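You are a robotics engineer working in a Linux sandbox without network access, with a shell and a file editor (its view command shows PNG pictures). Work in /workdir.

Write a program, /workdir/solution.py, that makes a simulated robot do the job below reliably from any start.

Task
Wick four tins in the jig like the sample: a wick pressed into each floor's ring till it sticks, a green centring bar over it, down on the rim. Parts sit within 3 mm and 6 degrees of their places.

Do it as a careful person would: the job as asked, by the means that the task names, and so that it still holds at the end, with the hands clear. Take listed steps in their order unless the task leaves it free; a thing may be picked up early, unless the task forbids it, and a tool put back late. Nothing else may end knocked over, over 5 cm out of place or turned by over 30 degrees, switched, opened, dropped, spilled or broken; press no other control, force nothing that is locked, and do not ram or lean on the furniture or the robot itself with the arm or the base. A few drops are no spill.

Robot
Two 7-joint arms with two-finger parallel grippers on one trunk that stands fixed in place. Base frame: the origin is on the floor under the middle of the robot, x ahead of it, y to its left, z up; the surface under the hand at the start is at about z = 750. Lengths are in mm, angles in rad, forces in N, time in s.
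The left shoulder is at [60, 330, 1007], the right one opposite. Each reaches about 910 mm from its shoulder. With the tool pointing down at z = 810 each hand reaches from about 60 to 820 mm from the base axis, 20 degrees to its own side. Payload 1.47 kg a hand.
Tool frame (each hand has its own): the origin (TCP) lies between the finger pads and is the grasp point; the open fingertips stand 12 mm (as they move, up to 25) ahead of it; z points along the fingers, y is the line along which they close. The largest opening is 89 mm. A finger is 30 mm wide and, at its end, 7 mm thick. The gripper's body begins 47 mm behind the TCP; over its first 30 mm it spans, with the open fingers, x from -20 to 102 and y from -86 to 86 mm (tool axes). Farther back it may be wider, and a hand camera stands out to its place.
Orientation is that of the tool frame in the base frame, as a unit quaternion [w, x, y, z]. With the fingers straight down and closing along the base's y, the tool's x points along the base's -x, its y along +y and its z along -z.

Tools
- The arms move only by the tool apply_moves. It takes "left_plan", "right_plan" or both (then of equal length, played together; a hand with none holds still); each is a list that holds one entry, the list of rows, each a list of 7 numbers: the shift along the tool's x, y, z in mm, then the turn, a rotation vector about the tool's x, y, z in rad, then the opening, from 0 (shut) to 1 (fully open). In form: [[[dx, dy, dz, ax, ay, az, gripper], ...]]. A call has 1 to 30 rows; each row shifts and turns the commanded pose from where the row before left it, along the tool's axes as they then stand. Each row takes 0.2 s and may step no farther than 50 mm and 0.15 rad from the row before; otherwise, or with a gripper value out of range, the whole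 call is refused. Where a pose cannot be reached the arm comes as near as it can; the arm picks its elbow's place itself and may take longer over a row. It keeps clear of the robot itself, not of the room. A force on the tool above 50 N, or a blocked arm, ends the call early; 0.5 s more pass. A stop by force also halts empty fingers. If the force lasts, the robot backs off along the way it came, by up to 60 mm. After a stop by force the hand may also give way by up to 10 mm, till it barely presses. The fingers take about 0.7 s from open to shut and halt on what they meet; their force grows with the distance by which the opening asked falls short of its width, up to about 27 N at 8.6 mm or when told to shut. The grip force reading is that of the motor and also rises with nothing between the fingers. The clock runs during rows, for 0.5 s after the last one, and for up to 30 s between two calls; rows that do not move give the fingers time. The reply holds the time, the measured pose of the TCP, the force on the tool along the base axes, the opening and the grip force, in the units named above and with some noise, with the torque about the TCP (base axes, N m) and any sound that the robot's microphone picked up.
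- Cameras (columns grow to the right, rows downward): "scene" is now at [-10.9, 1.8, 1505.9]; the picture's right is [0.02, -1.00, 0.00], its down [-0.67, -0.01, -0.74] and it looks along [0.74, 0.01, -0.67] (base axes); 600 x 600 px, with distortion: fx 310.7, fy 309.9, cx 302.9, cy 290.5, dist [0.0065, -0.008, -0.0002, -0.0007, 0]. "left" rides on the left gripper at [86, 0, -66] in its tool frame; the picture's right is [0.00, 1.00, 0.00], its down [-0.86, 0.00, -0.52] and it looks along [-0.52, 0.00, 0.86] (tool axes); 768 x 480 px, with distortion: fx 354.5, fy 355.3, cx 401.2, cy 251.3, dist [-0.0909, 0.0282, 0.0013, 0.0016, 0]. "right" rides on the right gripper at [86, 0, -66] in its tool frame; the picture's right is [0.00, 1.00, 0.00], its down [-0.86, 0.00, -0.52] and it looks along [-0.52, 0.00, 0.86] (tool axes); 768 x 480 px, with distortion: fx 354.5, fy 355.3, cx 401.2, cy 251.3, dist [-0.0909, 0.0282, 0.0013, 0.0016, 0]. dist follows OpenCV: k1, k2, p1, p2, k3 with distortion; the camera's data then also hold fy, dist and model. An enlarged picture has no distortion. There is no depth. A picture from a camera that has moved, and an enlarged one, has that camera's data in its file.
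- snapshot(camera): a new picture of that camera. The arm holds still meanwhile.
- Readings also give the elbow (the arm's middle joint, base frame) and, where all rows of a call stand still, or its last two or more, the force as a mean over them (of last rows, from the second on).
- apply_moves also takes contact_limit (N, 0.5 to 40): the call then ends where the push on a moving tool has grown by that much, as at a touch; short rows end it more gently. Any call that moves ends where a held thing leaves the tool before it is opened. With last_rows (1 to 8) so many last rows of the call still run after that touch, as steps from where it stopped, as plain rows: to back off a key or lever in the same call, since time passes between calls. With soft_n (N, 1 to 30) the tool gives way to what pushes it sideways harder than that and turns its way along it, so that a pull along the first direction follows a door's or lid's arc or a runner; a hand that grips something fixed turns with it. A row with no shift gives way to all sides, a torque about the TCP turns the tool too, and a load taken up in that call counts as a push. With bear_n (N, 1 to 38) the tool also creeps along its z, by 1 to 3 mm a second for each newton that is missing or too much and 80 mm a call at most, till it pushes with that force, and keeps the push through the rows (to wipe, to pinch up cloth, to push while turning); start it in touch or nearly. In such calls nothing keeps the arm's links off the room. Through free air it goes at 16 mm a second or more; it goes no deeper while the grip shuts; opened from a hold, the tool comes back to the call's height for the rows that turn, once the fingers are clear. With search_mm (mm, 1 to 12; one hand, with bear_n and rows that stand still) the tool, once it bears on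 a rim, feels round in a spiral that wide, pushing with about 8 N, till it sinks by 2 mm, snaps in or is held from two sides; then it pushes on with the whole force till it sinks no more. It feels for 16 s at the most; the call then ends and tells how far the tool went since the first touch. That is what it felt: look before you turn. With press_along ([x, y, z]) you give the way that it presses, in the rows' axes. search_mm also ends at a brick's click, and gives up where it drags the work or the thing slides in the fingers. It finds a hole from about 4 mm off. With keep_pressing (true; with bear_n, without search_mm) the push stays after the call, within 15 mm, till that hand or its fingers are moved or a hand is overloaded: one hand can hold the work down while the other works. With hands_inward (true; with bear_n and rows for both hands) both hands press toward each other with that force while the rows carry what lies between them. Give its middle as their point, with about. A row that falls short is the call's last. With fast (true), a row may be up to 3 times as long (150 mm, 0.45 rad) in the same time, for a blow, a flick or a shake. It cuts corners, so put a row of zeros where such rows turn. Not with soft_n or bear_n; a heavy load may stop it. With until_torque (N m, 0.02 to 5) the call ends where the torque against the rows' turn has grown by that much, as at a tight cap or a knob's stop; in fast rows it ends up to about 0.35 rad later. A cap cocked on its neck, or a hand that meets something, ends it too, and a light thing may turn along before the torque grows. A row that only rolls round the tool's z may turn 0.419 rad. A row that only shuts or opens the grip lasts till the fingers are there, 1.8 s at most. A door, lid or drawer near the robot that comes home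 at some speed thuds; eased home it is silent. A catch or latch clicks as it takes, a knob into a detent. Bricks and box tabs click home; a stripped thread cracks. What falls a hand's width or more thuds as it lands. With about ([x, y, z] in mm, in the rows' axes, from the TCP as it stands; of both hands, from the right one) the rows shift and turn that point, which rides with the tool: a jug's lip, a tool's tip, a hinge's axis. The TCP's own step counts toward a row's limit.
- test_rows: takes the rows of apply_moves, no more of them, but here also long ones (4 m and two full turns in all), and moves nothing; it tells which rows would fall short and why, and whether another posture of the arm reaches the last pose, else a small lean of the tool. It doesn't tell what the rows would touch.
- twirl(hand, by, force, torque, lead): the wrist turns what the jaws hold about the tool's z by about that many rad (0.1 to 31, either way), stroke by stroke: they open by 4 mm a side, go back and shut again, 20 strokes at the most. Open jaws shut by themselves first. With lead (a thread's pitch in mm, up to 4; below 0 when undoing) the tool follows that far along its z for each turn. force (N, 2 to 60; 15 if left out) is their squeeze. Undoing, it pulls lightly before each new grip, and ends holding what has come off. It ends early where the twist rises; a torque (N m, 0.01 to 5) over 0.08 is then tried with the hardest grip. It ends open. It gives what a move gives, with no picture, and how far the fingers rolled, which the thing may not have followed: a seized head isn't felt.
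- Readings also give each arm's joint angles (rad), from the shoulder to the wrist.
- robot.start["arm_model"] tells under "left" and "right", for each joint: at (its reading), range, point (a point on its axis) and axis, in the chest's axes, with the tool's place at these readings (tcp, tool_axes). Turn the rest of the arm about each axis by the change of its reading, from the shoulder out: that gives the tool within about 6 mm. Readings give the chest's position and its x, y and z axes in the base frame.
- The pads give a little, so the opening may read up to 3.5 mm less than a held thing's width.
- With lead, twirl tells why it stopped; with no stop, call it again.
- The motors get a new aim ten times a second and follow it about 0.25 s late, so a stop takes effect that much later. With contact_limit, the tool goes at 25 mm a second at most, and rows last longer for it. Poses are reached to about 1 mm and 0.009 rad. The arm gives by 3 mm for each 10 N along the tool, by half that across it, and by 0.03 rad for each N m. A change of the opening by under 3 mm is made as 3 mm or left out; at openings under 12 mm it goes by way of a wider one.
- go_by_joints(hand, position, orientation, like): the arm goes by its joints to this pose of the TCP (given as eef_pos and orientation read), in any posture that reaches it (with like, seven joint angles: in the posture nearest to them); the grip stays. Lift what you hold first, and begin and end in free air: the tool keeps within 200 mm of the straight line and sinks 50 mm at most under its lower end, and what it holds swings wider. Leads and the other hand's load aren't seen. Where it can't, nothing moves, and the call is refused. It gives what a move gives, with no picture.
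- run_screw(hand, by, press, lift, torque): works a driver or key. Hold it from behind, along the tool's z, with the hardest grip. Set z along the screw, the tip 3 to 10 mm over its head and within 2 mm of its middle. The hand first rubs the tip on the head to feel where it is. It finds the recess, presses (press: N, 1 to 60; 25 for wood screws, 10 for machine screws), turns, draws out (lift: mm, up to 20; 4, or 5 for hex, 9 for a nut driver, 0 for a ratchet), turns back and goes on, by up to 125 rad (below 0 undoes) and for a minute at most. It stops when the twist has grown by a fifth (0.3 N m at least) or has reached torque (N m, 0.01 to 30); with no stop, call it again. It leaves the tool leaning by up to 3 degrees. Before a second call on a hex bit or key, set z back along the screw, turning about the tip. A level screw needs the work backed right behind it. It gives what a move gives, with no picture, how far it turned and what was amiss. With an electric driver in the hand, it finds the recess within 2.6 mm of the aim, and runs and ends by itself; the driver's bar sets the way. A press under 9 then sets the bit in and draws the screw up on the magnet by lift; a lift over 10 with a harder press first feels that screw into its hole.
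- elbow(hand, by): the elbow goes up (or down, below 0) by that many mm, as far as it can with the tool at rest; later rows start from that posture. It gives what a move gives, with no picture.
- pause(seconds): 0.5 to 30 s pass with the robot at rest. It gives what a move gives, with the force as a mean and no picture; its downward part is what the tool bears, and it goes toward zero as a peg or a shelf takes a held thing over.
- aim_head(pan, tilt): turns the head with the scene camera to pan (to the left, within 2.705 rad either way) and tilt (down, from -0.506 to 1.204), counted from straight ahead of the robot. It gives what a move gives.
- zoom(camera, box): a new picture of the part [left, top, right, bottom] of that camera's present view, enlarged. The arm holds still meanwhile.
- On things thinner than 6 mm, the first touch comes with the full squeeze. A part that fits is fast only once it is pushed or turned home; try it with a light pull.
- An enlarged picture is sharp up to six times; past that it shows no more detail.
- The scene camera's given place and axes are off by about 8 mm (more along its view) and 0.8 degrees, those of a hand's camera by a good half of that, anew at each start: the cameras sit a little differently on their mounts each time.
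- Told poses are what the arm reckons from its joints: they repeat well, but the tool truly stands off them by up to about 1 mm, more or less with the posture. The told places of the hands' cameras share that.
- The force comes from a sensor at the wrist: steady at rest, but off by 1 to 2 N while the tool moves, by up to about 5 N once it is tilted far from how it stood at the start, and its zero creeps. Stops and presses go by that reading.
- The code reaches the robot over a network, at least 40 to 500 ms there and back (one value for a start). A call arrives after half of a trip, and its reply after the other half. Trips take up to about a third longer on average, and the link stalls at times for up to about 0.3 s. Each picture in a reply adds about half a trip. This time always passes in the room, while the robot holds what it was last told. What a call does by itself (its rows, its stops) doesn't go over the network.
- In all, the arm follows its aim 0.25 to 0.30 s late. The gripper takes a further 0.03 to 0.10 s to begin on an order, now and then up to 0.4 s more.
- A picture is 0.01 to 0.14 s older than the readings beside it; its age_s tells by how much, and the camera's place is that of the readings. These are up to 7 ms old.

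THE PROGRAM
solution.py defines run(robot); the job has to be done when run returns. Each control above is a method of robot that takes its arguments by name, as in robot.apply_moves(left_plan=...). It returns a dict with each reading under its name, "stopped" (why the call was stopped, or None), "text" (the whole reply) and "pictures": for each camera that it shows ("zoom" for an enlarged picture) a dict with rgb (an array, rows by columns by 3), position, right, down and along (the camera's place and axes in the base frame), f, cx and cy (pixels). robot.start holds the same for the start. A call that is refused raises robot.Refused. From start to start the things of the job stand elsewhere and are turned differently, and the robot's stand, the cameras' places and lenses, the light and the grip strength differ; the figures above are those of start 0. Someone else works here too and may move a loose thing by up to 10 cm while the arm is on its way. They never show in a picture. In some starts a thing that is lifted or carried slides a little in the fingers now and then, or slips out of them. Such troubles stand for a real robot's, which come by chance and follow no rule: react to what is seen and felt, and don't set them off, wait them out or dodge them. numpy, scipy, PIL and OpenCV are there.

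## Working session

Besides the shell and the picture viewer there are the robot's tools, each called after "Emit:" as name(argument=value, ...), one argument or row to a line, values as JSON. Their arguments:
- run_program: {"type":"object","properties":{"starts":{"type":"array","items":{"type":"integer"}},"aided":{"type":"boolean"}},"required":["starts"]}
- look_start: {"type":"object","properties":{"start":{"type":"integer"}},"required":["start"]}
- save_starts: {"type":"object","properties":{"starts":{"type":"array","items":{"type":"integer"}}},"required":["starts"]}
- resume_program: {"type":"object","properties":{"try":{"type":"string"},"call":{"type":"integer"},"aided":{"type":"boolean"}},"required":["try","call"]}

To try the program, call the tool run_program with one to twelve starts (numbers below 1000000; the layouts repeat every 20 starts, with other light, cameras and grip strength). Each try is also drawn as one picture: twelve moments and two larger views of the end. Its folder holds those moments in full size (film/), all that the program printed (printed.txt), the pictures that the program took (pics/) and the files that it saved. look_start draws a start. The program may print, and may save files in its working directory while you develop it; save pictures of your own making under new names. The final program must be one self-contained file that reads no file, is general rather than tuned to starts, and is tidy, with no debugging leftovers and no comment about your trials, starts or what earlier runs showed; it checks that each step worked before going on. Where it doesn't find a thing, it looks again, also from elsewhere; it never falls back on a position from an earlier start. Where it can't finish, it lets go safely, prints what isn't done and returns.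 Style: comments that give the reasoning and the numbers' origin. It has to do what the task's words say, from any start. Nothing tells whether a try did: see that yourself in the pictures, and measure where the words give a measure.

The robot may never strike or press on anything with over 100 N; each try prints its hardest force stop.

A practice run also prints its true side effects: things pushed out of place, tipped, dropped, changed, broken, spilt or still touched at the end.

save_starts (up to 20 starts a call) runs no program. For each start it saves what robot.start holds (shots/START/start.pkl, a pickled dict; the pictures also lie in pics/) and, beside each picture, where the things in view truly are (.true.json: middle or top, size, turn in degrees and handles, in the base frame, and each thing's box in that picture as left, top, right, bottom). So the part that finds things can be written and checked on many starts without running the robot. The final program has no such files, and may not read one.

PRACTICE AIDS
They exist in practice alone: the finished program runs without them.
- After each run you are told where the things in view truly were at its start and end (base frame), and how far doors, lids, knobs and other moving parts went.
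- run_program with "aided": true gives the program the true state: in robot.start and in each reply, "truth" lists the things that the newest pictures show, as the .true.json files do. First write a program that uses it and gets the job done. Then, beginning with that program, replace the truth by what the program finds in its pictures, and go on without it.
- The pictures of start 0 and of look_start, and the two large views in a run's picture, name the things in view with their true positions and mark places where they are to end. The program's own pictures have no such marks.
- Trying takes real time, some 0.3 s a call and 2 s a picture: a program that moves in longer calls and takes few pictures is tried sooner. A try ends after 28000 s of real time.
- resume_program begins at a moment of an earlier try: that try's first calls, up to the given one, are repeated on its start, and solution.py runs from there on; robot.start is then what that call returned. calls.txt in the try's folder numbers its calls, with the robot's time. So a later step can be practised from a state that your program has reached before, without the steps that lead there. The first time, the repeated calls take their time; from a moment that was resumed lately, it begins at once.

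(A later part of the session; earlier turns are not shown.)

```bash
cd /workdir && wc -l src/*.py && cat src/p1_head.py src/p3_view.py
```

```text
  153 src/p1_head.py
  175 src/p2_arm.py
  227 src/p3_view.py
   96 src/p4_find.py
  477 src/p5_job.py
 1128 total
"""Wick four candle tins: tins into the jig, a wick stuck in each ring, a bar over each wick.

The left arm does the work, since it reaches all four pockets; the right arm only brings over
what lies out of the left's reach. Everything is found with the hand cameras. Lengths are in mm
and angles in rad, in the base frame unless said otherwise.
"""
from collections import namedtuple
from contextlib import suppress
from functools import cached_property
from itertools import combinations, product

import cv2
import numpy as np
from scipy import ndimage
from scipy.optimize import minimize
from scipy.signal import fftconvolve
from scipy.spatial.transform import Rotation

# Sizes of the parts, as measured in pictures. Heights count from each part's own foot.
TABLE = 750.                                # first guess; the jig's top then gives the real level
JIG_HALF, JIG_TOP, POCKET_FLOOR = 92.5, 22., 12.
POCKET_PITCH, BORE, MOUTH, CHAMFER = 95., 30., 31.9, 2.6
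TIN_RADIUS, RIM_RADIUS, TIN_HEIGHT, TIN_FLOOR = 29., 28.5, 42., 3.
WICK_LENGTH, STICK_WIDTH, TAB_RADIUS, TAB_TOP, PLATE_TOP = 76., 2.4, 7.4, 1.5, 8.
BAR_HALF, BAR_SIDE, BAR_TOP = 38., 9., 16.
BOSS_HALF, BOSS = 25.5, 6.                  # the step under the bar that drops inside the rim

# pinches: heights at which a part may be held, the best first; width: the opening read on it;
# jaws: the opening to come in with; turn: the hand's turn that suits it; spins: its symmetries.
Kind = namedtuple('Kind', 'name pinches width jaws turn spins')
TIN = Kind('tin', (28.,), 58., 1., .8, 36)
WICK = Kind('wick', (47., 66., 28.), 2.4, .25, .8, 36)  # at 47 the fingers stay over the rim
BAR = Kind('bar', (16.,), 18., .5, 1.9, 2)              # the fingertips end 2.6 mm over the rim
PINCH = 18.                                 # ahead of the TCP, 6 mm short of the fingertips

X, Y, UP = np.eye(3)
CAMERA = np.array([86., 0., -66.])          # in the tool frame
STRAIGHT_DOWN = -.54                        # the lean at which the hand camera looks straight down


class Mishap(Exception):
    """A step did not go as planned: look again, then try again."""


# ---------------------------------------------------------------------------------- geometry

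def rot(v):
    return Rotation.from_rotvec(v).as_matrix()


def rotvec(R):
    return Rotation.from_matrix(R).as_rotvec()


def unit(v):
    return v / np.maximum(np.linalg.norm(v, axis=-1, keepdims=True), 1e-9)


def wrap(angle, period=2 * np.pi):
    return (angle + period / 2) % period - period / 2


def heading(angle):
    return np.array([np.cos(angle), np.sin(angle), 0.])


def bearing(v):
    return np.arctan2(v[1], v[0])


def at(p, z):
    return np.array([p[0], p[1], z], float)


def apart(a, b):
    """Distance in plan."""
    return np.hypot(a[0] - b[0], a[1] - b[1])


def swing_onto(a, b):
    """The least rotation that takes the unit vector a to b."""
    axis = np.cross(a, b)
    return rot(unit(axis) * np.arctan2(np.linalg.norm(axis), a @ b))


def attitude(yaw, lean=0.):
    """Tool axes. At yaw 0 the camera is on the robot's side; a positive lean dips that side."""
    return rot(yaw * UP) @ np.diag([-1., 1., -1.]) @ rot(-lean * Y)


def yaw_and_lean(R):
    yaw = np.arctan2(-R[0, 1], R[1, 1])
    return yaw, np.arctan2(R[:, 2] @ heading(yaw), -R[2, 2])


class Pose:
    """A frame. A part's lies in the middle of its foot, with z its axis and x along a bar."""

    def __init__(self, p, R=np.eye(3)):
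        self.p, self.R = np.asarray(p, float), R

    def __call__(self, points):
        return self.p + np.asarray(points) @ self.R.T

    def __mul__(self, other):
        return Pose(self(other.p), self.R @ other.R)

    def inverse(self):
        return Pose(-self.R.T @ self.p, self.R.T)

    def moved(self, shift, turn=(0., 0., 0.), pivot=None):
        pivot, Q = self.p if pivot is None else pivot, rot(turn)
        return Pose(pivot + Q @ (self.p - pivot) + shift, Q @ self.R)

    @property
    def yaw(self):
        return bearing(self.R[:, 0])

    @property
    def tilt(self):
        return np.arccos(np.clip(self.R[2, 2], -1, 1))


def finger_boxes(opening):
    """Corners of three boxes per finger in the tool frame. The tips advance as the jaws shut."""
    tip, w = np.interp(opening, [0, 18, 58, 75, 89], [24.5, 25.4, 21.5, 17.5, 12.5]), opening / 2
    spans = [((-15, 15), (w, w + 7.5), (tip - 22, tip)),
             ((-15, 15), (w, w + 15), (tip - 48, tip - 20)),
             ((-20, 20), (w - 4, w + 32), (-60, tip - 42))]
    return [np.array(list(product(*span))) * [1, side, 1] for span in spans for side in (1, -1)]


def hull_points(kind):
    """Points round a part, in its own frame."""
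    ring = np.array([heading(a) for a in np.arange(12) * np.pi / 6])
    if kind is TIN:
        return np.concatenate([TIN_RADIUS * ring + z * UP for z in (0, TIN_HEIGHT)] + [[0 * UP]])
    if kind is WICK:
        return np.concatenate([TAB_RADIUS * ring, np.linspace(0, WICK_LENGTH, 8)[:, None] * UP])
    sides = (-BAR_SIDE, BAR_SIDE)
    return np.array([*product(np.linspace(-BAR_HALF, BAR_HALF, 7), sides, (BOSS, BAR_TOP)),
                     *product(np.linspace(-BOSS_HALF, BOSS_HALF, 5), sides, [0])])


class Part:
    def __init__(self, kind, pose):
        self.kind, self.pose = kind, pose

    @property
    def points(self):
        return self.pose(hull_points(self.kind))


# ------------------------------------------------------------------------- measuring by edges

# Colours are handled as logarithms, so that a step across an edge does not depend on the light:
# brightness, red over blue (table and wood against metal), green over the other two.
LIGHT, WARM, LIME = np.eye(3)
ANY = np.full(3, np.nan)                    # an edge of whatever colours
PAIR = np.zeros(3)                          # two such edges, a wick's stick apart

Edges = namedtuple('Edges', 'points out along cue')     # cue: what rises outward across the edge


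class View:
    """A hand camera's picture. `fix` corrects the camera's seat: shift and turn, in tool axes."""

    def __init__(self, picture, tool, opening, fix):
        self.told, self.tool = picture, tool
        smooth = cv2.GaussianBlur(picture['rgb'].astype(np.float32), (0, 0), .7)
        r, g, b = np.log(smooth + 12).transpose(2, 0, 1)        # 12 keeps the darks' grain small
        self.colour = np.dstack([(r + g + b) / 3, r - b, 2 * g - r - b])
        self.clear = np.zeros(r.shape, np.uint8)
        self.clear[2:-2, 2:-2] = 1
        self.correct(fix)
        margin = 1. if np.any(fix) else 5.
        for box in finger_boxes(opening):
            self.hide(tool(box + margin * np.sign(box - box.mean(0))))

    def correct(self, fix):
        told, R = self.told, self.tool.R
        self.origin = np.asarray(told['position']) + R @ fix[:3]
        self.axes = np.array([told['right'], told['down'], told['along']]) @ rot(R @ fix[3:]).T

    def hide(self, points):
        """Leaves out of account what the hull of these points covers."""
        corners = np.clip(self.project(points), -1e4, 1e4).astype(np.int32)
        cv2.fillConvexPoly(self.clear, cv2.convexHull(corners), 0)

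    def project(self, points):
        told = self.told
        q = (points - self.origin) @ self.axes.T
        depth = np.maximum(q[..., 2], 1.)
        x, y = q[..., 0] / depth, q[..., 1] / depth
        if told.get('dist') is not None:
            k1, k2, p1, p2, k3 = told['dist']
            r2 = np.minimum(x * x + y * y, 2.5)         # the lens model ends with the picture
            k = 1 + r2 * (k1 + r2 * (k2 + r2 * k3))
            x, y = (x * k + 2 * p1 * x * y + p2 * (r2 + 2 * x * x),
                    y * k + p1 * (r2 + 2 * y * y) + 2 * p2 * x * y)
        return np.stack([told['f'] * x + told['cx'], told.get('fy', told['f']) * y + told['cy']], -1)

    def pixels(self, uv):
        """Colours at a 2-D array of picture positions, and whether each is in sight."""
        uv = uv.astype(np.float32)
        return (cv2.remap(self.colour, uv, None, cv2.INTER_LINEAR, borderMode=cv2.BORDER_REPLICATE),
                cv2.remap(self.clear, uv, None, cv2.INTER_NEAREST) > 0)

    def sample(self, points):
        return self.pixels(self.project(points))

    def pixel_size(self, points):
        return np.maximum((points - self.origin) @ self.axes[2], 40.) / self.told['f']


def circle(centre, radius, cue, n=60):
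    out = np.array([heading(a) for a in np.arange(n) * 2 * np.pi / n])
    return Edges(centre + radius * out, out, np.cross(UP, out), np.tile(cue, (n, 1)))


def straight(middle, out, along, spots, cue):
    return Edges(middle + np.outer(spots, along), *(np.tile(v, (len(spots), 1)) for v in (out, along, cue)))


def join(parts):
    return Edges(*(np.concatenate(column) for column in zip(*parts)))


def only(edges, mask):
    return Edges(*(column[mask] for column in edges))


def facing(edges, eye):
    """Per edge point, the slope by which the eye lies outward of it."""
    sight = eye - edges.points
    return np.sum(sight * edges.out, 1) / np.maximum(sight[:, 2], 1.)


# Each outline gives a part's visible edges in its own frame, for an eye in that frame.

def pocket_centres():
    return np.array([[x, y, 0.] for x, y in product((1, -1), repeat=2)]) * POCKET_PITCH / 2


def jig_outline(eye, mouths=True):
    """The jig's frame is in the middle of its top. Only edges that face away are crisp."""
    parts = []
    for k, centre in enumerate(pocket_centres()):
        out, along = heading(k * np.pi / 2), heading((k + 1) * np.pi / 2)
        side = straight(out * JIG_HALF, out, along, np.linspace(-72, 72, 24), -LIME)
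        bore, mouth = circle(centre - CHAMFER * UP, BORE, LIGHT, 48), circle(centre, MOUTH, LIGHT, 48)
        parts += [only(side, facing(side, eye) < 0), only(bore, facing(bore, eye) < .7),
                  only(mouth, (facing(mouth, eye) < .3) & mouths)]
    return join(parts)


def tin_outline(eye):
    return circle(TIN_HEIGHT * UP, RIM_RADIUS, WARM, 90)


def stick_outline(eye):
    return straight(0 * UP, unit(np.cross(UP, eye)), UP, np.linspace(12, WICK_LENGTH - 4, 30), PAIR)


def wick_outline(eye):
    """The tab's near side is left out: there its thickness shows as a second edge."""
    tab = circle(TAB_TOP * UP, TAB_RADIUS, ANY)
    return join([only(tab, tab.out @ unit(at(eye, 0)) < .4), stick_outline(eye)])


def bar_outline(eye):
    """The beam's silhouette, clear of its round corners and of the boss."""
    middle = (BAR_TOP + BOSS) / 2 * UP
    half = np.array([BAR_HALF, BAR_SIDE, (BAR_TOP - BOSS) / 2])
    parts = []
    for (i, j), (s, t) in product(combinations(range(3), 2), product((1, -1), repeat=2)):
        k = 3 - i - j
        a, b, along = s * np.eye(3)[i], t * np.eye(3)[j], np.eye(3)[k]
        centre = middle + (half[i] - .3) * a + (half[j] - .3) * b       # .3 for the chamfer
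        if k < 2 and ((eye - centre) @ a > 0) != ((eye - centre) @ b > 0):
            spots = np.linspace(4 - half[k], half[k] - 4, (30, 12)[k])
            spots = spots[np.abs(spots) > BOSS_HALF + 2] if k == 0 and t < 0 else spots
            parts.append(straight(centre, a + b, along, spots, -LIME))
    return join(parts)


OUTLINES = {TIN: tin_outline, WICK: wick_outline, BAR: bar_outline}


def find_edges(view, pose, edges, reach):
    """Seeks the strongest colour step within `reach` mm across each edge point."""
    points = pose(edges.points)
    uv = view.project(points)
    tangent = unit(view.project(pose(edges.points + .1 * edges.along)) - uv)
    normal = np.stack([tangent[:, 1], -tangent[:, 0]], 1)
    normal *= np.sign(np.sum(normal * (view.project(pose(edges.points + .1 * edges.out)) - uv), 1))[:, None]
    size = view.pixel_size(points)[:, None]
    n, stick = int(np.clip(reach / size.mean(), 2, 80)) + 1, np.round(STICK_WIDTH / size).astype(int)
    offsets = np.arange(-2 * n - stick.max() - 4, 2 * n + stick.max() + 5) / 2      # in pixels
    spots = uv[:, None] + offsets[:, None] * normal[:, None]
    clear = view.pixels(spots)[1]
    profile = np.mean([view.pixels(spots + k * tangent[:, None])[0] for k in (-1.5, 0, 1.5)], 0)
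    slope = 2 * ndimage.gaussian_filter1d(profile, 1.6, axis=1, order=1)
    rise, steep = np.einsum('ijk,ik->ij', slope, edges.cue), np.linalg.norm(slope, axis=2)
    left, right = (np.take_along_axis(steep, (np.arange(len(offsets)) + k) % len(offsets), 1) for k in (-stick, stick))
    rise = np.where(edges.cue.any(1)[:, None], np.where(np.isnan(rise), steep, rise), np.sqrt(left * right))
    rise *= ndimage.minimum_filter1d(clear, 5, axis=1)
    peak = rise * (rise >= ndimage.maximum_filter1d(rise, 3, axis=1)) * (np.abs(offsets) <= n)
    best = np.clip(np.argmax(peak * (1 - .5 * (offsets / (n + 2)) ** 2), 1), 1, len(offsets) - 2)
    rows = np.arange(len(points))
    a, b, c = (rise[rows, best + k] for k in (-1, 0, 1))
    shift = offsets[best] + np.clip(.25 * (a - c) / np.minimum(a - 2 * b + c, -1e-9), -.5, .5)
    seen = clear[:, len(offsets) // 2]
    weight = np.clip(peak[rows, best] / .04 - .25, 0, 1) * seen     # grain stays under 0.01 a pixel
    return uv + shift[:, None] * normal, normal * size, weight, seen


def fit(views, outline, place, spread, reaches):
    """Moves place(x) till the outline lies on the pictures' edges, seeking in ever narrower bands.

    `spread` says how far each unknown may be expected to be from zero. Gives x and the share of
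    the outline in sight that found an edge.
    """
    spread = np.asarray(spread, float)
    x = np.zeros(len(spread))
    for reach in reaches:
        pose = place(x)
        edges = [outline(pose.inverse()(view.origin)) for view in views]
        found = [find_edges(view, pose, e, reach) for view, e in zip(views, edges)]
        weight, seen = (np.concatenate([f[k] for f in found]) for k in (2, 3))

        def gaps(x):
            pose = place(x)
            return np.concatenate([np.sum((view.project(pose(e.points)) - f[0]) * f[1], 1)
                                   for view, e, f in zip(views, edges, found)])

        scale = max(reach / 5, .15)
        for widen in (3, 2, 1, 1, 1, 1):        # Gauss-Newton, false edges weighed down by degrees
            gap = gaps(x)
            J = np.stack([(gaps(x + d) - gap) * 1e3 for d in np.diag(spread * 1e-3)], 1)
            w = weight / (1 + (gap / (scale * widen)) ** 2) / (4 * scale) ** 2
            x = x - spread * np.linalg.solve(J.T @ (J * w[:, None]) + np.eye(len(x)),
                                             J.T @ (w * gap) + x / spread)
    tolerance = max(.35, 1.2 * np.mean([np.linalg.norm(f[1][0]) for f in found]))
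    return x, np.sum(weight * (np.abs(gaps(x)) < tolerance)) / max(seen.sum(), .4 * len(seen))


def fit_flat(views, outline, pose, reaches=(5., 2.5, 1.)):
    """Fits a thing that stands level at a known height."""
    def place(x):
        return pose.moved(at(x, 0), x[2] * UP)
    x, support = fit(views, outline, place, [5, 5, .1], reaches)
    return place(x), support


def fit_free(views, outline, pose, reaches=(5., 2.5, 1.)):
    def place(x):
        return pose.moved(x[:3], x[3:])
    x, support = fit(views, outline, place, [5, 5, 5, .15, .15, .15], reaches)
    return place(x), support


def calibrate(views, jig):
    """Fits the jig and the camera's seat together, to views taken with the hand turned all round.

    The seat is off by some 5 mm and half a degree. The faint mouths of the pockets join in only
    at the end, lest they be taken for the bores next to them.
    """
    fix = np.zeros(6)
    for mouths, reaches in ((False, (12., 8., 5., 3.)), (True, (1.5, 1., .7))):
        def place(x):
            for view in views:
                view.correct(fix + x[4:])
            return jig.moved(x[:3], x[3] * UP)
        x, support = fit(views, lambda eye: jig_outline(eye, mouths), place,
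                         [10, 10, 3, .05, 5, 5, 5, .01, .01, .01], reaches)
        jig, fix = place(x), fix + x[4:]
    return jig, fix, support
```

```bash
cd /workdir && cat src/p4_find.py src/p2_arm.py
```

```text
# ---------------------------------------------------------------------------- finding things

class Plan:
    """Resamples pictures onto a level grid, on which a part has its true size and shape."""

    def __init__(self, views, low, high, step=1.5):
        self.views, self.step = views, step
        self.grid = np.dstack(np.meshgrid(*(np.arange(low[k], high[k], step) for k in (0, 1)), [0.],
                                          indexing='ij')).reshape(len(np.arange(low[0], high[0], step)), -1, 3)

    def layers(self, z):
        return [view.sample(self.grid + z * UP) for view in self.views]

    def offsets(self, radius):
        n = int(radius / self.step)
        return np.meshgrid(*[np.arange(-n, n + 1) * self.step] * 2, indexing='ij')

    def mean(self, maps, kernel):
        """The kernel's weighted mean at each cell, over the (values, in sight) maps of all views."""
        kernel = kernel / np.abs(kernel).sum()
        total = fftconvolve(sum(values * clear for values, clear in maps), kernel, 'same').real
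        seen = fftconvolve(sum(1. * clear for _, clear in maps), np.abs(kernel), 'same')
        return total / np.maximum(seen, .7)

    def band(self, maps, inner, outer):
        r = np.hypot(*self.offsets(outer))
        return self.mean(maps, 1. * ((r >= inner) & (r <= outer)))

    def roundness(self, layers, radius, blur=1.5):
        """How well the edges round each cell run along a circle of this radius, from -1 to 1."""
        maps = []
        for colour, clear in layers:
            slope = cv2.Sobel(colour, cv2.CV_32F, 0, 1) + 1j * cv2.Sobel(colour, cv2.CV_32F, 1, 0)
            doubled = np.sum((slope / 8) ** 2, 2)       # squared, so that the step's sign drops out
            maps.append((doubled / (np.abs(doubled) + .03 ** 2), ndimage.binary_erosion(clear)))
        x, y = self.offsets(radius + 3 * blur)
        return self.mean(maps, np.exp(-.5 * ((np.hypot(x, y) - radius) / blur) ** 2 - 2j * np.arctan2(y, x)))

    def peaks(self, score, least, spacing, z, yaws=0.):
        """Poses at the score's peaks, best first."""
        score, yaws, found = score.copy(), yaws + 0 * score, []
        while score.max() > least and len(found) < 12:
            cell = np.unravel_index(np.argmax(score), score.shape)
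            found.append(Pose(self.grid[cell] + z * UP, rot(yaws[cell] * UP)))
            score[np.linalg.norm(self.grid - self.grid[cell], axis=2) < spacing] = -1
        return found


def channel(layers, cue):
    return [(colour @ cue, clear) for colour, clear in layers]


def find_jig(plan, table):
    """Four circles on a square."""
    z = table + JIG_TOP
    rings = plan.roundness(plan.layers(z), (BORE + MOUTH) / 2, 2.)
    yaws = np.radians(np.arange(-45, 45, 2))
    scores = np.array([np.min([ndimage.shift(rings, -(rot(yaw * UP) @ c)[:2] / plan.step, order=0)
                               for c in pocket_centres()], 0) for yaw in yaws])
    return plan.peaks(scores.max(0), .15, 150, z, yaws[scores.argmax(0)])


def find_tins(plan, foot):
    """Rims that are greyer inside than their surroundings, and not black like the dishes."""
    layers = plan.layers(foot + TIN_HEIGHT)
    grey, dark = (plan.band(channel(layers, cue), 33, 42) - plan.band(channel(layers, cue), 0, 24)
                  for cue in (WARM, LIGHT))
    return plan.peaks(plan.roundness(layers, RIM_RADIUS) * (grey > .15) * (dark < .8), .35, 45, foot)


def find_tabs(plan, foot):
    """Grey discs on the yellow plate, on the table or on wood."""
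    layers = plan.layers(foot + TAB_TOP)
    grey = plan.band(channel(layers, WARM), 9, 13) - plan.band(channel(layers, WARM), 2, 6)
    return plan.peaks(plan.roundness(layers, TAB_RADIUS, 1.) * np.clip(grey / .2, 0, 1), .25, 14, foot)


def greenness(colour):
    return np.clip((colour @ (LIME - WARM) - .25) / .3, 0, 1)


def find_bars(plan, foot):
    """Green rectangles of the bar's size with no green round them."""
    maps = [(greenness(colour), clear) for colour, clear in plan.layers(foot + BAR_TOP - 3)]
    x, y = plan.offsets(BAR_HALF + 14)
    yaws, scores = np.radians(np.arange(0, 180, 6)), []
    for yaw in yaws:
        outside = np.maximum(np.abs(x * np.cos(yaw) + y * np.sin(yaw)) - BAR_HALF,
                             np.abs(y * np.cos(yaw) - x * np.sin(yaw)) - BAR_SIDE)
        scores.append(plan.mean(maps, 1. * (outside < 0)) - plan.mean(maps, 1. * (np.abs(outside - 4) < 4)))
    return plan.peaks(np.max(scores, 0), .45, 25, foot, yaws[np.argmax(scores, 0)])


FINDERS = {TIN: find_tins, WICK: find_tabs, BAR: find_bars}


# ------------------------------------------------------------------------------------ the arms

class Arm:
    """Rows count from the commanded pose, which is never told, so `aim` keeps track of it.

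    A hand's `turn` is its yaw off the line from its shoulder, which is about the last joint's
    angle plus pi. Moves keep it between 0 and 2 pi, and so never run that joint into its stop.
    """

    def __init__(self, robot, side):
        self.robot, self.side = robot, side
        self.sign = 1 if side == 'left' else -1
        self.shoulder = np.array([60., 330. * self.sign, 1007.])
        self.fix, self.grip = np.zeros(6), 1.
        self.read(robot.start)
        self.aim, self.landings = self.pose, 1
        self.lens = View(robot.start['pictures'][side], self.pose, self.opening, self.fix)

    def read(self, reply):
        w, x, y, z = reply[self.side + '_orientation']
        self.pose = Pose(reply[self.side + '_eef_pos'], Rotation.from_quat([x, y, z, w]).as_matrix())
        self.opening = reply[self.side + '_opening']
        self.roll = reply[self.side + '_joint angles'][6]

    def azimuth(self, p):
        return bearing(p - self.shoulder)

    def posed(self, p, turn, lean=0.):
        return Pose(p, attitude(self.azimuth(p) + self.sign * turn, lean))

    def turn_of(self, pose):
        return self.sign * (yaw_and_lean(pose.R)[0] - self.azimuth(pose.p)) % (2 * np.pi)

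    def reaches(self, pose):
        """From the arm model: the wrist lies 247 mm behind the TCP and 76 mm aside, and the arm
        is stretched when that point is 649 mm from the shoulder."""
        back = pose(-247 * UP) - self.shoulder
        axial = back @ pose.R[:, 2]
        radial = np.sqrt(max(back @ back - axial ** 2, 0))
        return np.hypot(axial, radial - 76) < 640 and .3 < self.turn_of(pose) < 5.9

    def nearest(self, p, turn, lean):
        """The pose at p, drawn toward the shoulder as far as the reach demands."""
        inward = -10 * heading(self.azimuth(p))
        poses = (self.posed(p + k * inward, turn, lean) for k in range(60))
        return next(filter(self.reaches, poses), self.aim)

    def play(self, poses, **options):
        """One row per pose. Tells whether a touch ended it; any other stop is a mishap."""
        for first in range(0, len(poses), 30):
            start, batch = self.aim, poses[first:first + 30]
            steps = [a.inverse() * b for a, b in zip([start] + batch, batch)]
            rows = [[*s.p.tolist(), *rotvec(s.R).tolist(), float(self.grip)] for s in steps]
            reply = self.robot.apply_moves(**{self.side + '_plan': [rows]}, **options)
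            self.read(reply)
            stop, way = reply['stopped'], batch[-1].p - start.p
            if stop and 'as much as was asked' in stop:
                got = unit(way) * (unit(way) @ (self.pose.p - start.p))
                self.aim, self.landings = Pose(start.p + got, batch[-1].R), 1
                return True
            if stop or 'out of reach' in reply['text']:
                self.aim, self.landings = self.pose, 1
                raise Mishap(f'the {self.side} arm ' + (stop.split(';')[0] if stop else 'fell short'))
            self.aim = batch[-1]
            if np.linalg.norm(way) > 2:         # landings scatter by 0.5 mm round the aim: average
                self.landings = min(self.landings + 1, 6)
                self.aim = self.aim.moved((self.pose.p - self.aim.p) / self.landings)
        return False

    def steps(self, goal, step):
        shift, turn = goal.p - self.aim.p, rotvec(goal.R @ self.aim.R.T)
        n = int(np.ceil(max(np.linalg.norm(shift) / step, np.linalg.norm(turn) / .14, 1)))
        return [self.aim.moved(shift * k / n, turn * k / n) for k in range(1, n + 1)]

    def line(self, goal, step=40., **options):
        return self.play(self.steps(goal, step), **options)

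    def settle(self, goal, level=False):
        """Lands within 0.6 mm in plan, and if asked within 2.5 mrad of level.

        The arm ignores an error under 1 mm and 8 mrad, so small corrections don't work. It is
        sent aside by more than that and comes in anew, till it happens to land well.
        """
        for _ in range(10):
            tilt = rotvec(self.pose.R @ goal.R.T)
            askew = np.linalg.norm(tilt[:2]) > (.0025 if level else .015)
            if not askew and apart(self.pose.p, goal.p) < .6 and abs(self.pose.p[2] - goal.p[2]) < 1.2:
                return
            self.play(self.steps(goal.moved(2.5 * UP, .02 * askew * goal.R[:, 0]), 10.) + [goal])
            miss = self.pose.p - goal.p, rotvec(self.pose.R @ goal.R.T) * askew
            self.aim = self.aim.moved(miss[0] / 4, miss[1] / 5)

    def rise(self, by, step=25.):
        self.line(self.aim.moved(by * UP), step)

    def press(self, force):
        """Bears straight down with this force for a second and a half."""
        self.play([self.aim] * 8, bear_n=force, press_along=(-UP @ self.aim.R).tolist())
        sunk = self.pose.p[2] - .4 * force      # the commanded pose stays as deep as the arm gave
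        self.aim, self.landings = Pose(at(self.aim.p, sunk), self.aim.R), 1

    def jaws(self, grip):
        self.grip = grip
        self.play([self.aim])

    def path(self, goal, step, bulge=0.):
        """Level poses from the present one to the goal, bowed out sideways by `bulge` mm."""
        turn = self.roll + np.pi + wrap(self.turn_of(self.aim) - self.roll - np.pi)
        start = np.array([turn, yaw_and_lean(self.aim.R)[1]])
        change = np.array([self.turn_of(goal), yaw_and_lean(goal.R)[1]]) - start
        way = at(goal.p - self.aim.p, 0)
        aside = bulge * np.cross(UP, unit(way))
        pace = np.hypot(np.linalg.norm(way), np.pi * bulge)
        spin = np.linalg.norm(change) + pace / 240          # 240 mm: the nearest to the shoulder
        shares = np.linspace(0, 1, int(max(pace / step, spin / .14)) + 2)
        return [self.posed(self.aim.p + s * way + np.sin(np.pi * s) * aside, *(start + s * change))
                for s in shares]

    def look(self, points=None):
        """A picture from this hand's camera; an enlarged one of the points, if any are given."""
        if points is None:
            picture = self.robot.snapshot(camera=self.side)['pictures'][self.side]
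        else:
            self.lens.correct(self.fix)
            uv = self.lens.project((self.lens.tool * self.pose.inverse())(points))
            frame = np.array(self.lens.clear.shape[::-1])
            half = frame / 2 * np.clip(np.max((np.ptp(uv, axis=0) + 60) / frame), 1 / 6, 1)
            middle = np.clip((uv.min(0) + uv.max(0)) / 2, half, frame - half)
            box = [int(v) for v in (*(middle - half), *(middle + half))]
            picture = self.robot.zoom(camera=self.side, box=box)['pictures']['zoom']
        return View(picture, self.pose, self.opening, self.fix)


# ------------------------------------------------------------------------------ keeping clear

Block = namedtuple('Block', 'pose half radius top')     # an obstacle: in plan, a rounded rectangle


def block_round(part):
    frame = Pose(0 * UP, rot(bearing(part.pose.R[:, 0 if part.kind is BAR else 2]) * UP))
    points = frame.inverse()(part.points)
    low, high = points.min(0), points.max(0)
    half = (high - low)[:2] / 2
    return Block(Pose(frame((low + high) / 2), frame.R), half, half.min() - 2, high[2])


def beside(points, block):
    """How far each point lies outside the block, in plan."""
    corner = np.abs(block.pose.inverse()(points)[:, :2]) - block.half + block.radius
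    return np.linalg.norm(np.maximum(corner, 0), axis=1) - block.radius


def clearance(points, blocks):
    return min((np.maximum(beside(points, block), points[:, 2] - block.top).min() for block in blocks),
               default=np.inf)


def lift_needed(points, blocks, floor):
    """By how much the points have to rise to pass the floor, and all blocks with 6 to 8 mm to spare."""
    lifts = [block.top + 6 - np.min(points[beside(points, block) < 8, 2], initial=np.inf) for block in blocks]
    return max(lifts + [floor - points[:, 2].min()])


def hand_points(opening):
    """Points 9 mm apart all over the fingers, their links, the body and the camera."""
    spans = [((-9, 9), (-66 - opening / 4, 66 + opening / 4), (-60, -42)),
             ((-32, 32), (-62, 62), (-130, -56)), ((32, 102), (-25, 25), (-100, -47))]
    points = []
    for box in finger_boxes(opening) + [np.array(list(product(*span))) for span in spans]:
        low, high = box.min(0), box.max(0)
        grid = np.array(list(product(*(np.linspace(a, b, int((b - a) / 9) + 2) for a, b in zip(low, high)))))
        points.append(grid[np.any((grid == low) | (grid == high), 1)])
    return np.concatenate(points)
```

```bash
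cd /workdir && sed -n 1,330p src/p5_job.py
```

```text
# ------------------------------------------------------------------------------------- the job

ROUNDS = 14                                 # of looking and working, before giving up
SCAN_HEIGHT = 290.                          # of the camera: a stick is then three pixels wide
SCAN_SPOTS = [(-60, 370), (-150, 220), (-10, 80), (-130, 0), (-10, -80), (-150, -220), (-20, -330)]
SEAT = {TIN: 0., WICK: TIN_FLOOR, BAR: TIN_HEIGHT - BOSS}       # of each foot over the tin's
ROLLS = (0., 0., .003, -.003, 0., .005, -.005, 0., .002, -.002)


def released(kind):
    return max(kind.width + 8, 16.)


class Pocket:
    def __init__(self, floor):
        self.floor, self.parts = floor, {}

    def place_of(self, kind):
        """Wick and bar go by the tin, which has a millimetre of play in the pocket."""
        base = self.parts[TIN].pose if TIN in self.parts else self.floor
        return Pose(base.p + SEAT[kind] * UP, self.floor.R)

    def seats(self, part):
        """Whether the part sits in its place here, within the task's 3 mm and 6 degrees."""
        place = self.floor.p + SEAT[part.kind] * UP
        return np.linalg.norm(part.pose.p - place) < 3 and part.pose.tilt < .1


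class Job:
    def __init__(self, robot):
        self.left, self.right = Arm(robot, 'left'), Arm(robot, 'right')
        self.arm = self.left                # the one at work
        self.table, self.jig, self.pockets = TABLE, None, []
        self.loose, self.fixtures, self.first_places = [], [], []
        self.held = self.hold = None        # the part in the fingers, and its pose in the tool frame
        self.stuck = set()                  # pockets whose wick has passed the pull

    # ---- getting about

    def blocks(self, *but):
        parts = self.loose + [part for pocket in self.pockets for part in pocket.parts.values()]
        return self.fixtures + [block_round(part) for part in parts if part not in but]

    def travel(self, goal):
        """Over to the goal: empty above everything, loaded by the lowest way, lest a part fall far."""
        arm = self.arm
        points = hand_points(max(arm.opening, 89 * arm.grip))
        if self.held:
            points = np.concatenate([points, self.hold(hull_points(self.held.kind))])
            step, bulges, floor, blocks = 20., (0, 50, -50, 110, -110), 14, self.blocks(self.held)
        else:
            step, bulges, floor, blocks = 40., (0,), 100, []        # placed wicks stand 91 high
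        routes = []
        for bulge in bulges:
            poses = arm.path(goal, step, bulge)
            z = np.array([pose.p[2] + lift_needed(pose(points), blocks, self.table + floor) for pose in poses])
            z = np.maximum(ndimage.maximum_filter1d(z, 3), min(arm.aim.p[2], goal.p[2]))    # corners get cut
            z[[0, -1]] = np.maximum(z[[0, -1]], [arm.aim.p[2], goal.p[2]])
            rows = np.arange(len(z))
            z = np.max(z - 25 * np.abs(rows - rows[:, None]), 1)    # no steeper than 25 mm a row
            poses = [Pose(at(pose.p, height), pose.R) for pose, height in zip(poses, z)]
            beyond = sum(not arm.reaches(pose) for pose in poses)
            routes.append((np.sum(z - z.min() + 30) + 1000 * beyond, poses))
        poses = min(routes, key=lambda route: route[0])[1]
        if poses[0].p[2] > arm.aim.p[2] + 1:
            arm.rise(poses[0].p[2] - arm.aim.p[2])
        arm.play(poses[1:])
        if poses[-1].p[2] > goal.p[2] + 1:
            arm.line(goal, 25.)

    def park(self):
        """Out to the arm's own side, away from the work and from the other arm."""
        self.travel(self.arm.posed(np.array([230., 560. * self.arm.sign, 1080.]), .7))

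    def use(self, arm):
        if arm is not self.arm:
            self.park()
            self.arm = arm

    def stance(self, part, pose, hold, jaws, spins, blocks):
        """The easiest hand pose at which the part, held so, lies at `pose`: its cost and the pose."""
        points, best = hand_points(jaws), (np.inf, None)
        near = [block for block in blocks if beside(pose.p[None], block)[0] < 170]
        under = pose(hull_points(part.kind))[:, 2].min()
        for spin in np.arange(spins) * 2 * np.pi / spins:
            tool = pose * Pose(0 * UP, rot(spin * UP)) * hold.inverse()
            sink = max(under + .8 - tool(np.concatenate(finger_boxes(jaws)))[:, 2].min(), 0)
            tool = tool.moved(sink * UP)        # fingertips stay off what the part lies on
            if sink > 15 or not (self.arm.reaches(tool) and self.arm.reaches(self.hover(tool))):
                continue
            gap = clearance(tool(points), near)
            if gap > .5 and tool(points)[:, 2].min() > self.table + .5:
                cost = (max(10 - gap, 0) + 100 * abs(tool.R[2, 1])
                        + 2 * abs(self.arm.turn_of(tool) - part.kind.turn))
                best = min(best, (cost, tool), key=lambda option: option[0])
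        return best

    def hover(self, tool):
        return Pose(at(tool.p, max(self.table + 130, tool.p[2] + 50)), tool.R)

    def stance_at_goal(self, part, goal, hold):
        hosts = [pocket.parts.get(TIN) for pocket in self.pockets if apart(pocket.floor.p, goal.p) < 5]
        hosts += [pocket.parts.get(WICK) for pocket in self.pockets if apart(pocket.floor.p, goal.p) < 5]
        return self.stance(part, goal, hold, released(part.kind), max(part.kind.spins, 4), self.blocks(part, *hosts))

    def choose_grasp(self, part, goal):
        """The hand's pose for taking the part such that it can also be stood at the goal, or None."""
        kind, options = part.kind, []
        leans = np.arange(0, .56, .05) if part.pose.tilt < .2 else np.arange(-1.15, .56, .05)
        blocks = self.blocks(part, *self.tins_round(part))
        for (rank, pinch), lean in product(enumerate(kind.pinches), leans):
            penalty = 15 * rank + 40 * abs(lean)
            if options and penalty > min(options, key=lambda option: option[0])[0]:
                continue
            R = attitude(0, lean)
            hold = Pose(pinch * UP - R @ (PINCH * UP), R).inverse()
            cost, tool = self.stance(part, part.pose, hold, 89 * kind.jaws, kind.spins, blocks)
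            if tool:
                cost += penalty + self.stance_at_goal(part, goal, hold)[0]
                options += [(cost, tool)] if cost < np.inf else []
        return min(options, key=lambda option: option[0])[1] if options else None

    def tins_round(self, part):
        """The tin in whose middle a wick stands, if any: the fingers have room in its mouth."""
        return [pocket.parts.get(TIN) for pocket in self.pockets if part.kind is WICK and pocket.seats(part)]

    # ---- looking

    def scan(self, spots, height=SCAN_HEIGHT):
        """Views straight down on the spots, or from as near to them as the arm gets."""
        arm, views = self.arm, []
        arm.grip = 0.
        for spot in spots:
            out = heading(arm.azimuth(at(spot, 0)))
            eye = at(arm.shoulder, self.table + height) + max(apart(spot, arm.shoulder), 370) * out
            tcp = eye - arm.posed(eye, np.pi, STRAIGHT_DOWN).R @ CAMERA
            self.travel(arm.nearest(tcp, np.pi, STRAIGHT_DOWN))
            views.append(arm.look())
        return views

    def find_and_calibrate(self):
        for x in (480, 580, 400):
            views = self.scan([(x, y) for y in (400, 140, -120)], 430)
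            for jig in find_jig(Plan(views, (250, -400), (900, 650)), TABLE)[:1]:
                close = []
                for turn, height, lean in ((3.14, 150, .4), (4.2, 130, 0), (3.14, 125, 0),
                                           (2.2, 130, 0), (1.4, 180, -.3), (.7, 150, 0)):
                    self.travel(self.left.nearest(at(jig.p, TABLE + height), turn, lean))
                    close.append(self.left.look())
                jig, fix, support = calibrate(close, jig)
                if support > .45:
                    self.jig, self.left.fix, self.table = jig, fix, jig.p[2] - JIG_TOP
                    self.fixtures = [Block(jig, np.full(2, JIG_HALF), 8., jig.p[2])]
                    floors = [jig * Pose(centre - (JIG_TOP - POCKET_FLOOR) * UP) for centre in pocket_centres()]
                    # Those farthest from the wicks and bars come first, so nothing is carried over them.
                    self.pockets = [Pocket(f) for f in sorted(floors, key=lambda f: -f.p[1] - .3 * f.p[0])]
                    return
        raise Mishap('the jig was not found')

    def take_stock(self):
        """Finds all parts anew, and sorts them into those that sit in their places and the rest."""
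        self.use(self.left)
        views = self.scan(self.jig.p[:2] + SCAN_SPOTS)
        parts = self.find_parts(views)
        self.loose = []
        for pocket in self.pockets:
            pocket.parts = {}
        for part in parts:
            homes = [pocket for pocket in self.pockets if pocket.seats(part)]
            if homes:
                homes[0].parts[part.kind] = part
            else:
                self.loose.append(part)
        self.stuck = {pocket for pocket in self.stuck if WICK in pocket.parts}
        self.first_places = self.first_places or [Part(part.kind, part.pose) for part in self.loose]

    def find_parts(self, views):
        return find_parts(views, self.jig)

    def measure(self, part, where):
        """Looks closely at a part where it is thought to be, and corrects its place."""
        outline = OUTLINES[part.kind]
        reaches = (4., 2., 1.) if self.arm is self.left else (14., 8., 4., 2.5)
        pose, support = fit_flat([self.arm.look(part.points)], outline, part.pose, reaches)
        if support < .3:
            raise Mishap(f'the {part.kind.name} is not {where}')
        part.pose = pose

    def check_hold(self):
        """A part may slide or swivel between the pads. Sees how it lies there now."""
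        arm, kind = self.arm, self.held.kind
        view = arm.look(arm.pose(self.hold(hull_points(kind))))
        best, most = None, .3
        for slide, swivel in product((0., 6., -6.), (0., .15, -.15, .35, -.35)):
            def place(x):
                return arm.pose * self.hold.moved([x[0], x[1], x[2] + slide], (x[3] + swivel) * Y, PINCH * UP)
            x, support = fit([view], OUTLINES[kind], place, [3, .5, 3, .05], (4., 2., 1.))
            if support > most:
                best, most = arm.pose.inverse() * place(x), support + .05
            if most > .7:
                break
        if best is None:
            raise Mishap(f'the {kind.name} is not seen in the fingers')
        self.hold = best if self.differs(best) else self.hold

    def differs(self, hold):
        points = hull_points(self.held.kind)
        return np.linalg.norm(hold(points) - self.hold(points), axis=1).max() > 1.5

    # ---- taking and putting

    def approach(self, part, tool):
        """Comes down round the part with open fingers, gently, in case something has been moved."""
        arm, relative = self.arm, part.pose.inverse() * tool
        arm.grip = part.kind.jaws
        self.travel(self.hover(tool))
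        self.measure(part, 'where it was')
        tool = part.pose * relative
        arm.line(Pose(at(tool.p, arm.aim.p[2] - 15), tool.R))
        if arm.line(tool, 20., contact_limit=5):
            raise Mishap(f'the hand met something on its way to the {part.kind.name}')
        if not self.tins_round(part):           # from here a tin's wall hides the tab
            self.measure(part, 'between the fingers')
        if apart((part.pose * relative).p, arm.pose.p) > 1.5:
            arm.settle(part.pose * relative)

    def close_on(self, part):
        """Shuts the fingers, and gives the part's pose in the tool frame: they centre and square it."""
        arm = self.arm
        arm.jaws(0.)
        if abs(arm.opening - part.kind.width) > min(4, part.kind.width / 2):
            raise Mishap(f'the fingers missed the {part.kind.name}')
        hold = arm.pose.inverse() * part.pose
        axis, flank = hold.R[:, 2], hold.R[:, 1]
        across = flank * np.sign(flank[1]) if part.kind is BAR else unit(Y - axis[1] * axis)
        hold = hold.moved(0, rotvec(swing_onto(across, Y)), PINCH * UP)
        return hold.moved(-hold.p[1] * Y)

    def pick(self, part, tool):
        self.approach(part, tool)
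        self.held, self.hold = part, self.close_on(part)

    def hand_for(self, foot, roll=0.):
        """The hand's pose at which the held part stands upright at `foot`, with no needless turn."""
        now = self.arm.pose * self.hold
        upright = rot(roll * at(self.arm.pose.R[:, 0], 0)) @ swing_onto(now.R[:, 2], UP) @ now.R
        return Pose(foot, upright) * self.hold.inverse()

    def bring(self, goal, above):
        tool = self.stance_at_goal(self.held, goal, self.hold)[1]
        if tool is None:
            raise Mishap(f'there is no room for the hand with the {self.held.kind.name}')
        self.travel(tool.moved(above * UP))
        self.check_hold()
        self.arm.settle(self.hand_for(goal.p + above * UP))

    def lower(self, height, step, limit=3.):
        """Takes the held part's foot straight down to this height, or till it meets something.
        Gives how far it stayed above."""
        arm = self.arm
        arm.line(arm.aim.moved((height - (arm.aim * self.hold).p[2]) * UP), step, contact_limit=limit)
        return (arm.pose * self.hold).p[2] - height

    def let_go(self):
        """Opens only a little: wider open, the fingertips could catch inside a rim."""
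        part, arm = self.held, self.arm
        now = arm.pose * self.hold
        part.pose, self.held = Pose(now.p, swing_onto(now.R[:, 2], UP) @ now.R), None
        arm.jaws(released(part.kind) / 89)

    def seat(self, part, pocket):
        """Rises, and sees that the part has stayed in its place."""
        part.pose = Pose(at(part.pose.p, pocket.place_of(part.kind).p[2]), part.pose.R)
        self.arm.line(self.hover(self.arm.aim), 20.)
        self.measure(part, 'in its place')
        if not pocket.seats(part):
            raise Mishap(f'the {part.kind.name} is off its place')
        self.loose = [other for other in self.loose if other is not part]
        pocket.parts[part.kind] = part

    def free_spots(self, part):
        """Bare table for a part: between the places where parts first stood, clear of all else."""
        places = [first.pose.p for first in self.first_places]
        plate = [Block(first.pose, np.full(2, 40.), 40., self.table + PLATE_TOP)
                 for first in self.first_places if first.kind is WICK]
        spots = np.array([at(a + s * (b - a), self.table) for a, b in combinations(places, 2)
                          for s in np.linspace(0, 1, 6)]).reshape(-1, 3)
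        room = np.min([beside(spots, block) for block in self.blocks(part) + plate], 0)
        beyond = np.array([max(apart(spot, self.left.shoulder) - 620, 0) for spot in spots])
        cost = np.linalg.norm(spots - part.pose.p, axis=1) + 5 * np.maximum(70 - room, 0) + 10 * beyond
        return [Pose(spots[k], rot(self.arm.azimuth(spots[k]) * UP)) for k in np.argsort(cost)[:20] if room[k] > 42]

    def put_down(self, spot):
        self.bring(spot, 14)
        self.lower(spot.p[2] + 4, 5.)
        self.lower(spot.p[2] - 1, 1.)
        self.let_go()
        self.arm.line(self.hover(self.arm.aim), 20.)

    def shift(self, part):
        """Stands a part that lies askew or too far off on a free spot, with whichever arm can."""
        for arm in (self.left, self.right):
            working, self.arm = self.arm, arm
            plan = next(((spot, tool) for spot in self.free_spots(part)
                         if (tool := self.choose_grasp(part, spot))), None)
            self.arm = working
            if plan:
                self.use(arm)
                self.pick(part, plan[1])
                self.put_down(plan[0])
                part.pose = Pose(at(part.pose.p, self.table), part.pose.R)
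                self.use(self.left)
                return
        raise Mishap(f'neither hand gets at a {part.kind.name}')

    def fetch(self, kind, pocket):
        """Takes the nearest loose part of the kind with the left hand."""
        part = min((part for part in self.loose if part.kind is kind),
                   key=lambda part: apart(part.pose.p, self.jig.p) + apart(part.pose.p, self.left.shoulder) / 2)
        for _ in range(2):
            tool = part.pose.tilt < .05 and self.choose_grasp(part, pocket.place_of(kind))
            if tool:
                self.pick(part, tool)
                return part
            self.shift(part)
        raise Mishap(f'the {kind.name} cannot be taken')

    # ---- the three steps

    def set_tin(self, pocket):
```

```bash
cd /workdir && sed -n 331,700p src/p5_job.py
```

```text
        tin, place = self.fetch(TIN, pocket), pocket.floor
        self.bring(place, JIG_TOP - POCKET_FLOOR + 6)
        if self.lower(place.p[2] - .5, 1.5, 8.) > JIG_TOP - POCKET_FLOOR - CHAMFER:
            raise Mishap('the tin does not go into its pocket')
        self.let_go()
        self.seat(tin, pocket)

    def press_in(self, pocket, force, roll=0.):
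        """The sticker takes only if it lands flat, so the hand is levelled to 2 mrad on the way."""
        arm, foot = self.arm, pocket.place_of(WICK).p
        arm.settle(self.hand_for(foot + 2 * UP, roll), level=True)
        arm.press(force)
        if (arm.pose * self.hold).p[2] > foot[2] + 3:
            raise Mishap('the wick did not reach the floor of its tin')
        self.let_go()

    def rim_rise(self, tin):
        """Measures the tin from the hand that holds its wick; gives how high it is off its seat."""
        def place(x):
            return tin.pose.moved(x)
        x, support = fit([self.arm.look(tin.points)], tin_outline, place, [2, 2, 4], (4., 2., 1.))
        if support < .3:
            raise Mishap('the tin is not seen round its wick')
        return x

    def set_wick(self, pocket):
        arm, tin = self.arm, pocket.parts[TIN]
        if WICK not in pocket.parts:
            wick = self.fetch(WICK, pocket)
            self.bring(pocket.place_of(WICK), TIN_HEIGHT - TIN_FLOOR + 6)
            self.measure(tin, 'in its pocket')
            self.press_in(pocket, 1.5)
            self.loose.remove(wick)
            pocket.parts[WICK] = wick
        wick = pocket.parts[WICK]
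        for roll in ROLLS:
            wick.pose = Pose(at(wick.pose.p, pocket.place_of(WICK).p[2]), wick.pose.R)
            tool = self.choose_grasp(wick, pocket.place_of(WICK))
            if tool is None:
                raise Mishap('there is no room for the hand at a wick')
            if np.linalg.norm(tool.p - arm.pose.p) > 3 or abs(tool.R[2, 2] - arm.pose.R[2, 2]) > .001:
                self.approach(wick, tool)
            self.hold = self.close_on(wick)
            start, before = arm.pose.p, self.rim_rise(tin)
            free = start + at(pocket.floor.p - tin.pose.p - before, 0)      # clear of the pocket's wall
            arm.line(Pose(free + 4.5 * UP, arm.aim.R))
            lifted = arm.pose.p[2] - start[2]
            if lifted > 2.5 and self.rim_rise(tin)[2] - before[2] > lifted / 2:
                arm.line(Pose(at(arm.aim.p, start[2] + .4), arm.aim.R))
                arm.jaws(released(WICK) / 89)
                wick.pose = wick.pose.moved(at(pocket.floor.p - tin.pose.p, 0))
                self.seat(wick, pocket)
                self.measure(tin, 'in its pocket')
                self.stuck.add(pocket)
                return
            self.held = wick
            arm.rise(12, 4.)
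            self.find_tab()
            self.measure(tin, 'in its pocket')
            self.press_in(pocket, 1.5, roll)
        raise Mishap('a wick does not stick')

    def find_tab(self):
        arm = self.arm
        now = arm.pose * self.hold
        pose, support = fit_flat([arm.look(now(hull_points(WICK)))], wick_outline, now, (2.5, 1.5, .8))
        if support > .3:
            self.hold = arm.pose.inverse() * pose

    def set_bar(self, pocket):
        bar, tin, place = self.fetch(BAR, pocket), pocket.parts[TIN], pocket.place_of(BAR)
        place = place.moved(at(pocket.parts[WICK].pose.p - place.p, 0) / 2)     # between stick and rim
        self.bring(place, WICK_LENGTH + TIN_FLOOR - SEAT[BAR] + 6)
        seat = place.p[2]
        if self.lower(seat + 25, 2.5) > 3 or self.lower(seat + 9, 4.) > 3:
            raise Mishap('the bar does not go over its wick')
        view = self.arm.look(tin.points)
        view.hide((self.arm.pose * self.hold)(hull_points(BAR)))
        rim, support = fit_flat([view], tin_outline, tin.pose, (3., 1.5, .8))
        middle = at(rim.p if support > .3 else tin.pose.p, seat + 9)
        for along in (0., 1., -1., 2., -2.):    # the boss has a millimetre of play inside the rim
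            self.arm.settle(self.hand_for(middle + along * self.arm.pose.R[:, 0]))
            if self.lower(seat - 1, 1.) < 3.5:
                break
        else:
            raise Mishap('the bar does not go down on the rim')
        self.let_go()
        self.seat(bar, pocket)

    # ---- the whole

    def steps_left(self):
        return [(kind, pocket) for kind in (TIN, WICK, BAR) for pocket in self.pockets
                if kind not in pocket.parts or kind is WICK and pocket not in self.stuck]

    def can_do(self, kind, pocket):
        ready = {TIN: True, WICK: TIN in pocket.parts and BAR not in pocket.parts, BAR: pocket in self.stuck}
        return ready[kind] and (kind in pocket.parts or any(part.kind is kind for part in self.loose))

    def free_hand(self):
        """After a mishap: puts down what is still held, else just opens, and rises."""
        arm, part = self.arm, self.held
        with suppress(Mishap, StopIteration):
            if part and arm.opening > part.kind.width / 2:
                part.pose = arm.pose * self.hold
                self.put_down(next(spot for spot in self.free_spots(part)
                                   if self.stance_at_goal(part, spot, self.hold)[1]))
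        self.held = None
        with suppress(Mishap):
            if arm.grip == 0 and arm.opening > 1:
                arm.jaws(min((arm.opening + 10) / 89, 1.))
            arm.rise(max(self.table + 130 - arm.aim.p[2], 0), 20.)

    def work(self):
        self.arm = self.right
        self.use(self.left)
        steps, idle = {TIN: self.set_tin, WICK: self.set_wick, BAR: self.set_bar}, 0
        for _ in range(ROUNDS):
            try:
                if not self.jig:
                    self.find_and_calibrate()
                self.take_stock()
                idle += 1
                if not self.steps_left() or idle > 3:
                    break
                for kind, pocket in self.steps_left():
                    if self.can_do(kind, pocket):
                        idle = 0
                        steps[kind](pocket)
            except Mishap as mishap:
                print(f'Looking again, since {mishap}.')
                self.free_hand()

    def report(self):
        left = [f'{kind.name} {self.pockets.index(pocket) + 1}' for kind, pocket in self.steps_left()]
        if not self.jig:
            print('Nothing is done: the jig was not found.')
        elif left:
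            print('Not done:', ', '.join(left))
        else:
            print('All four tins are wicked.')


def run(robot):
    job = Job(robot)
    job.work()
    job.report()
```

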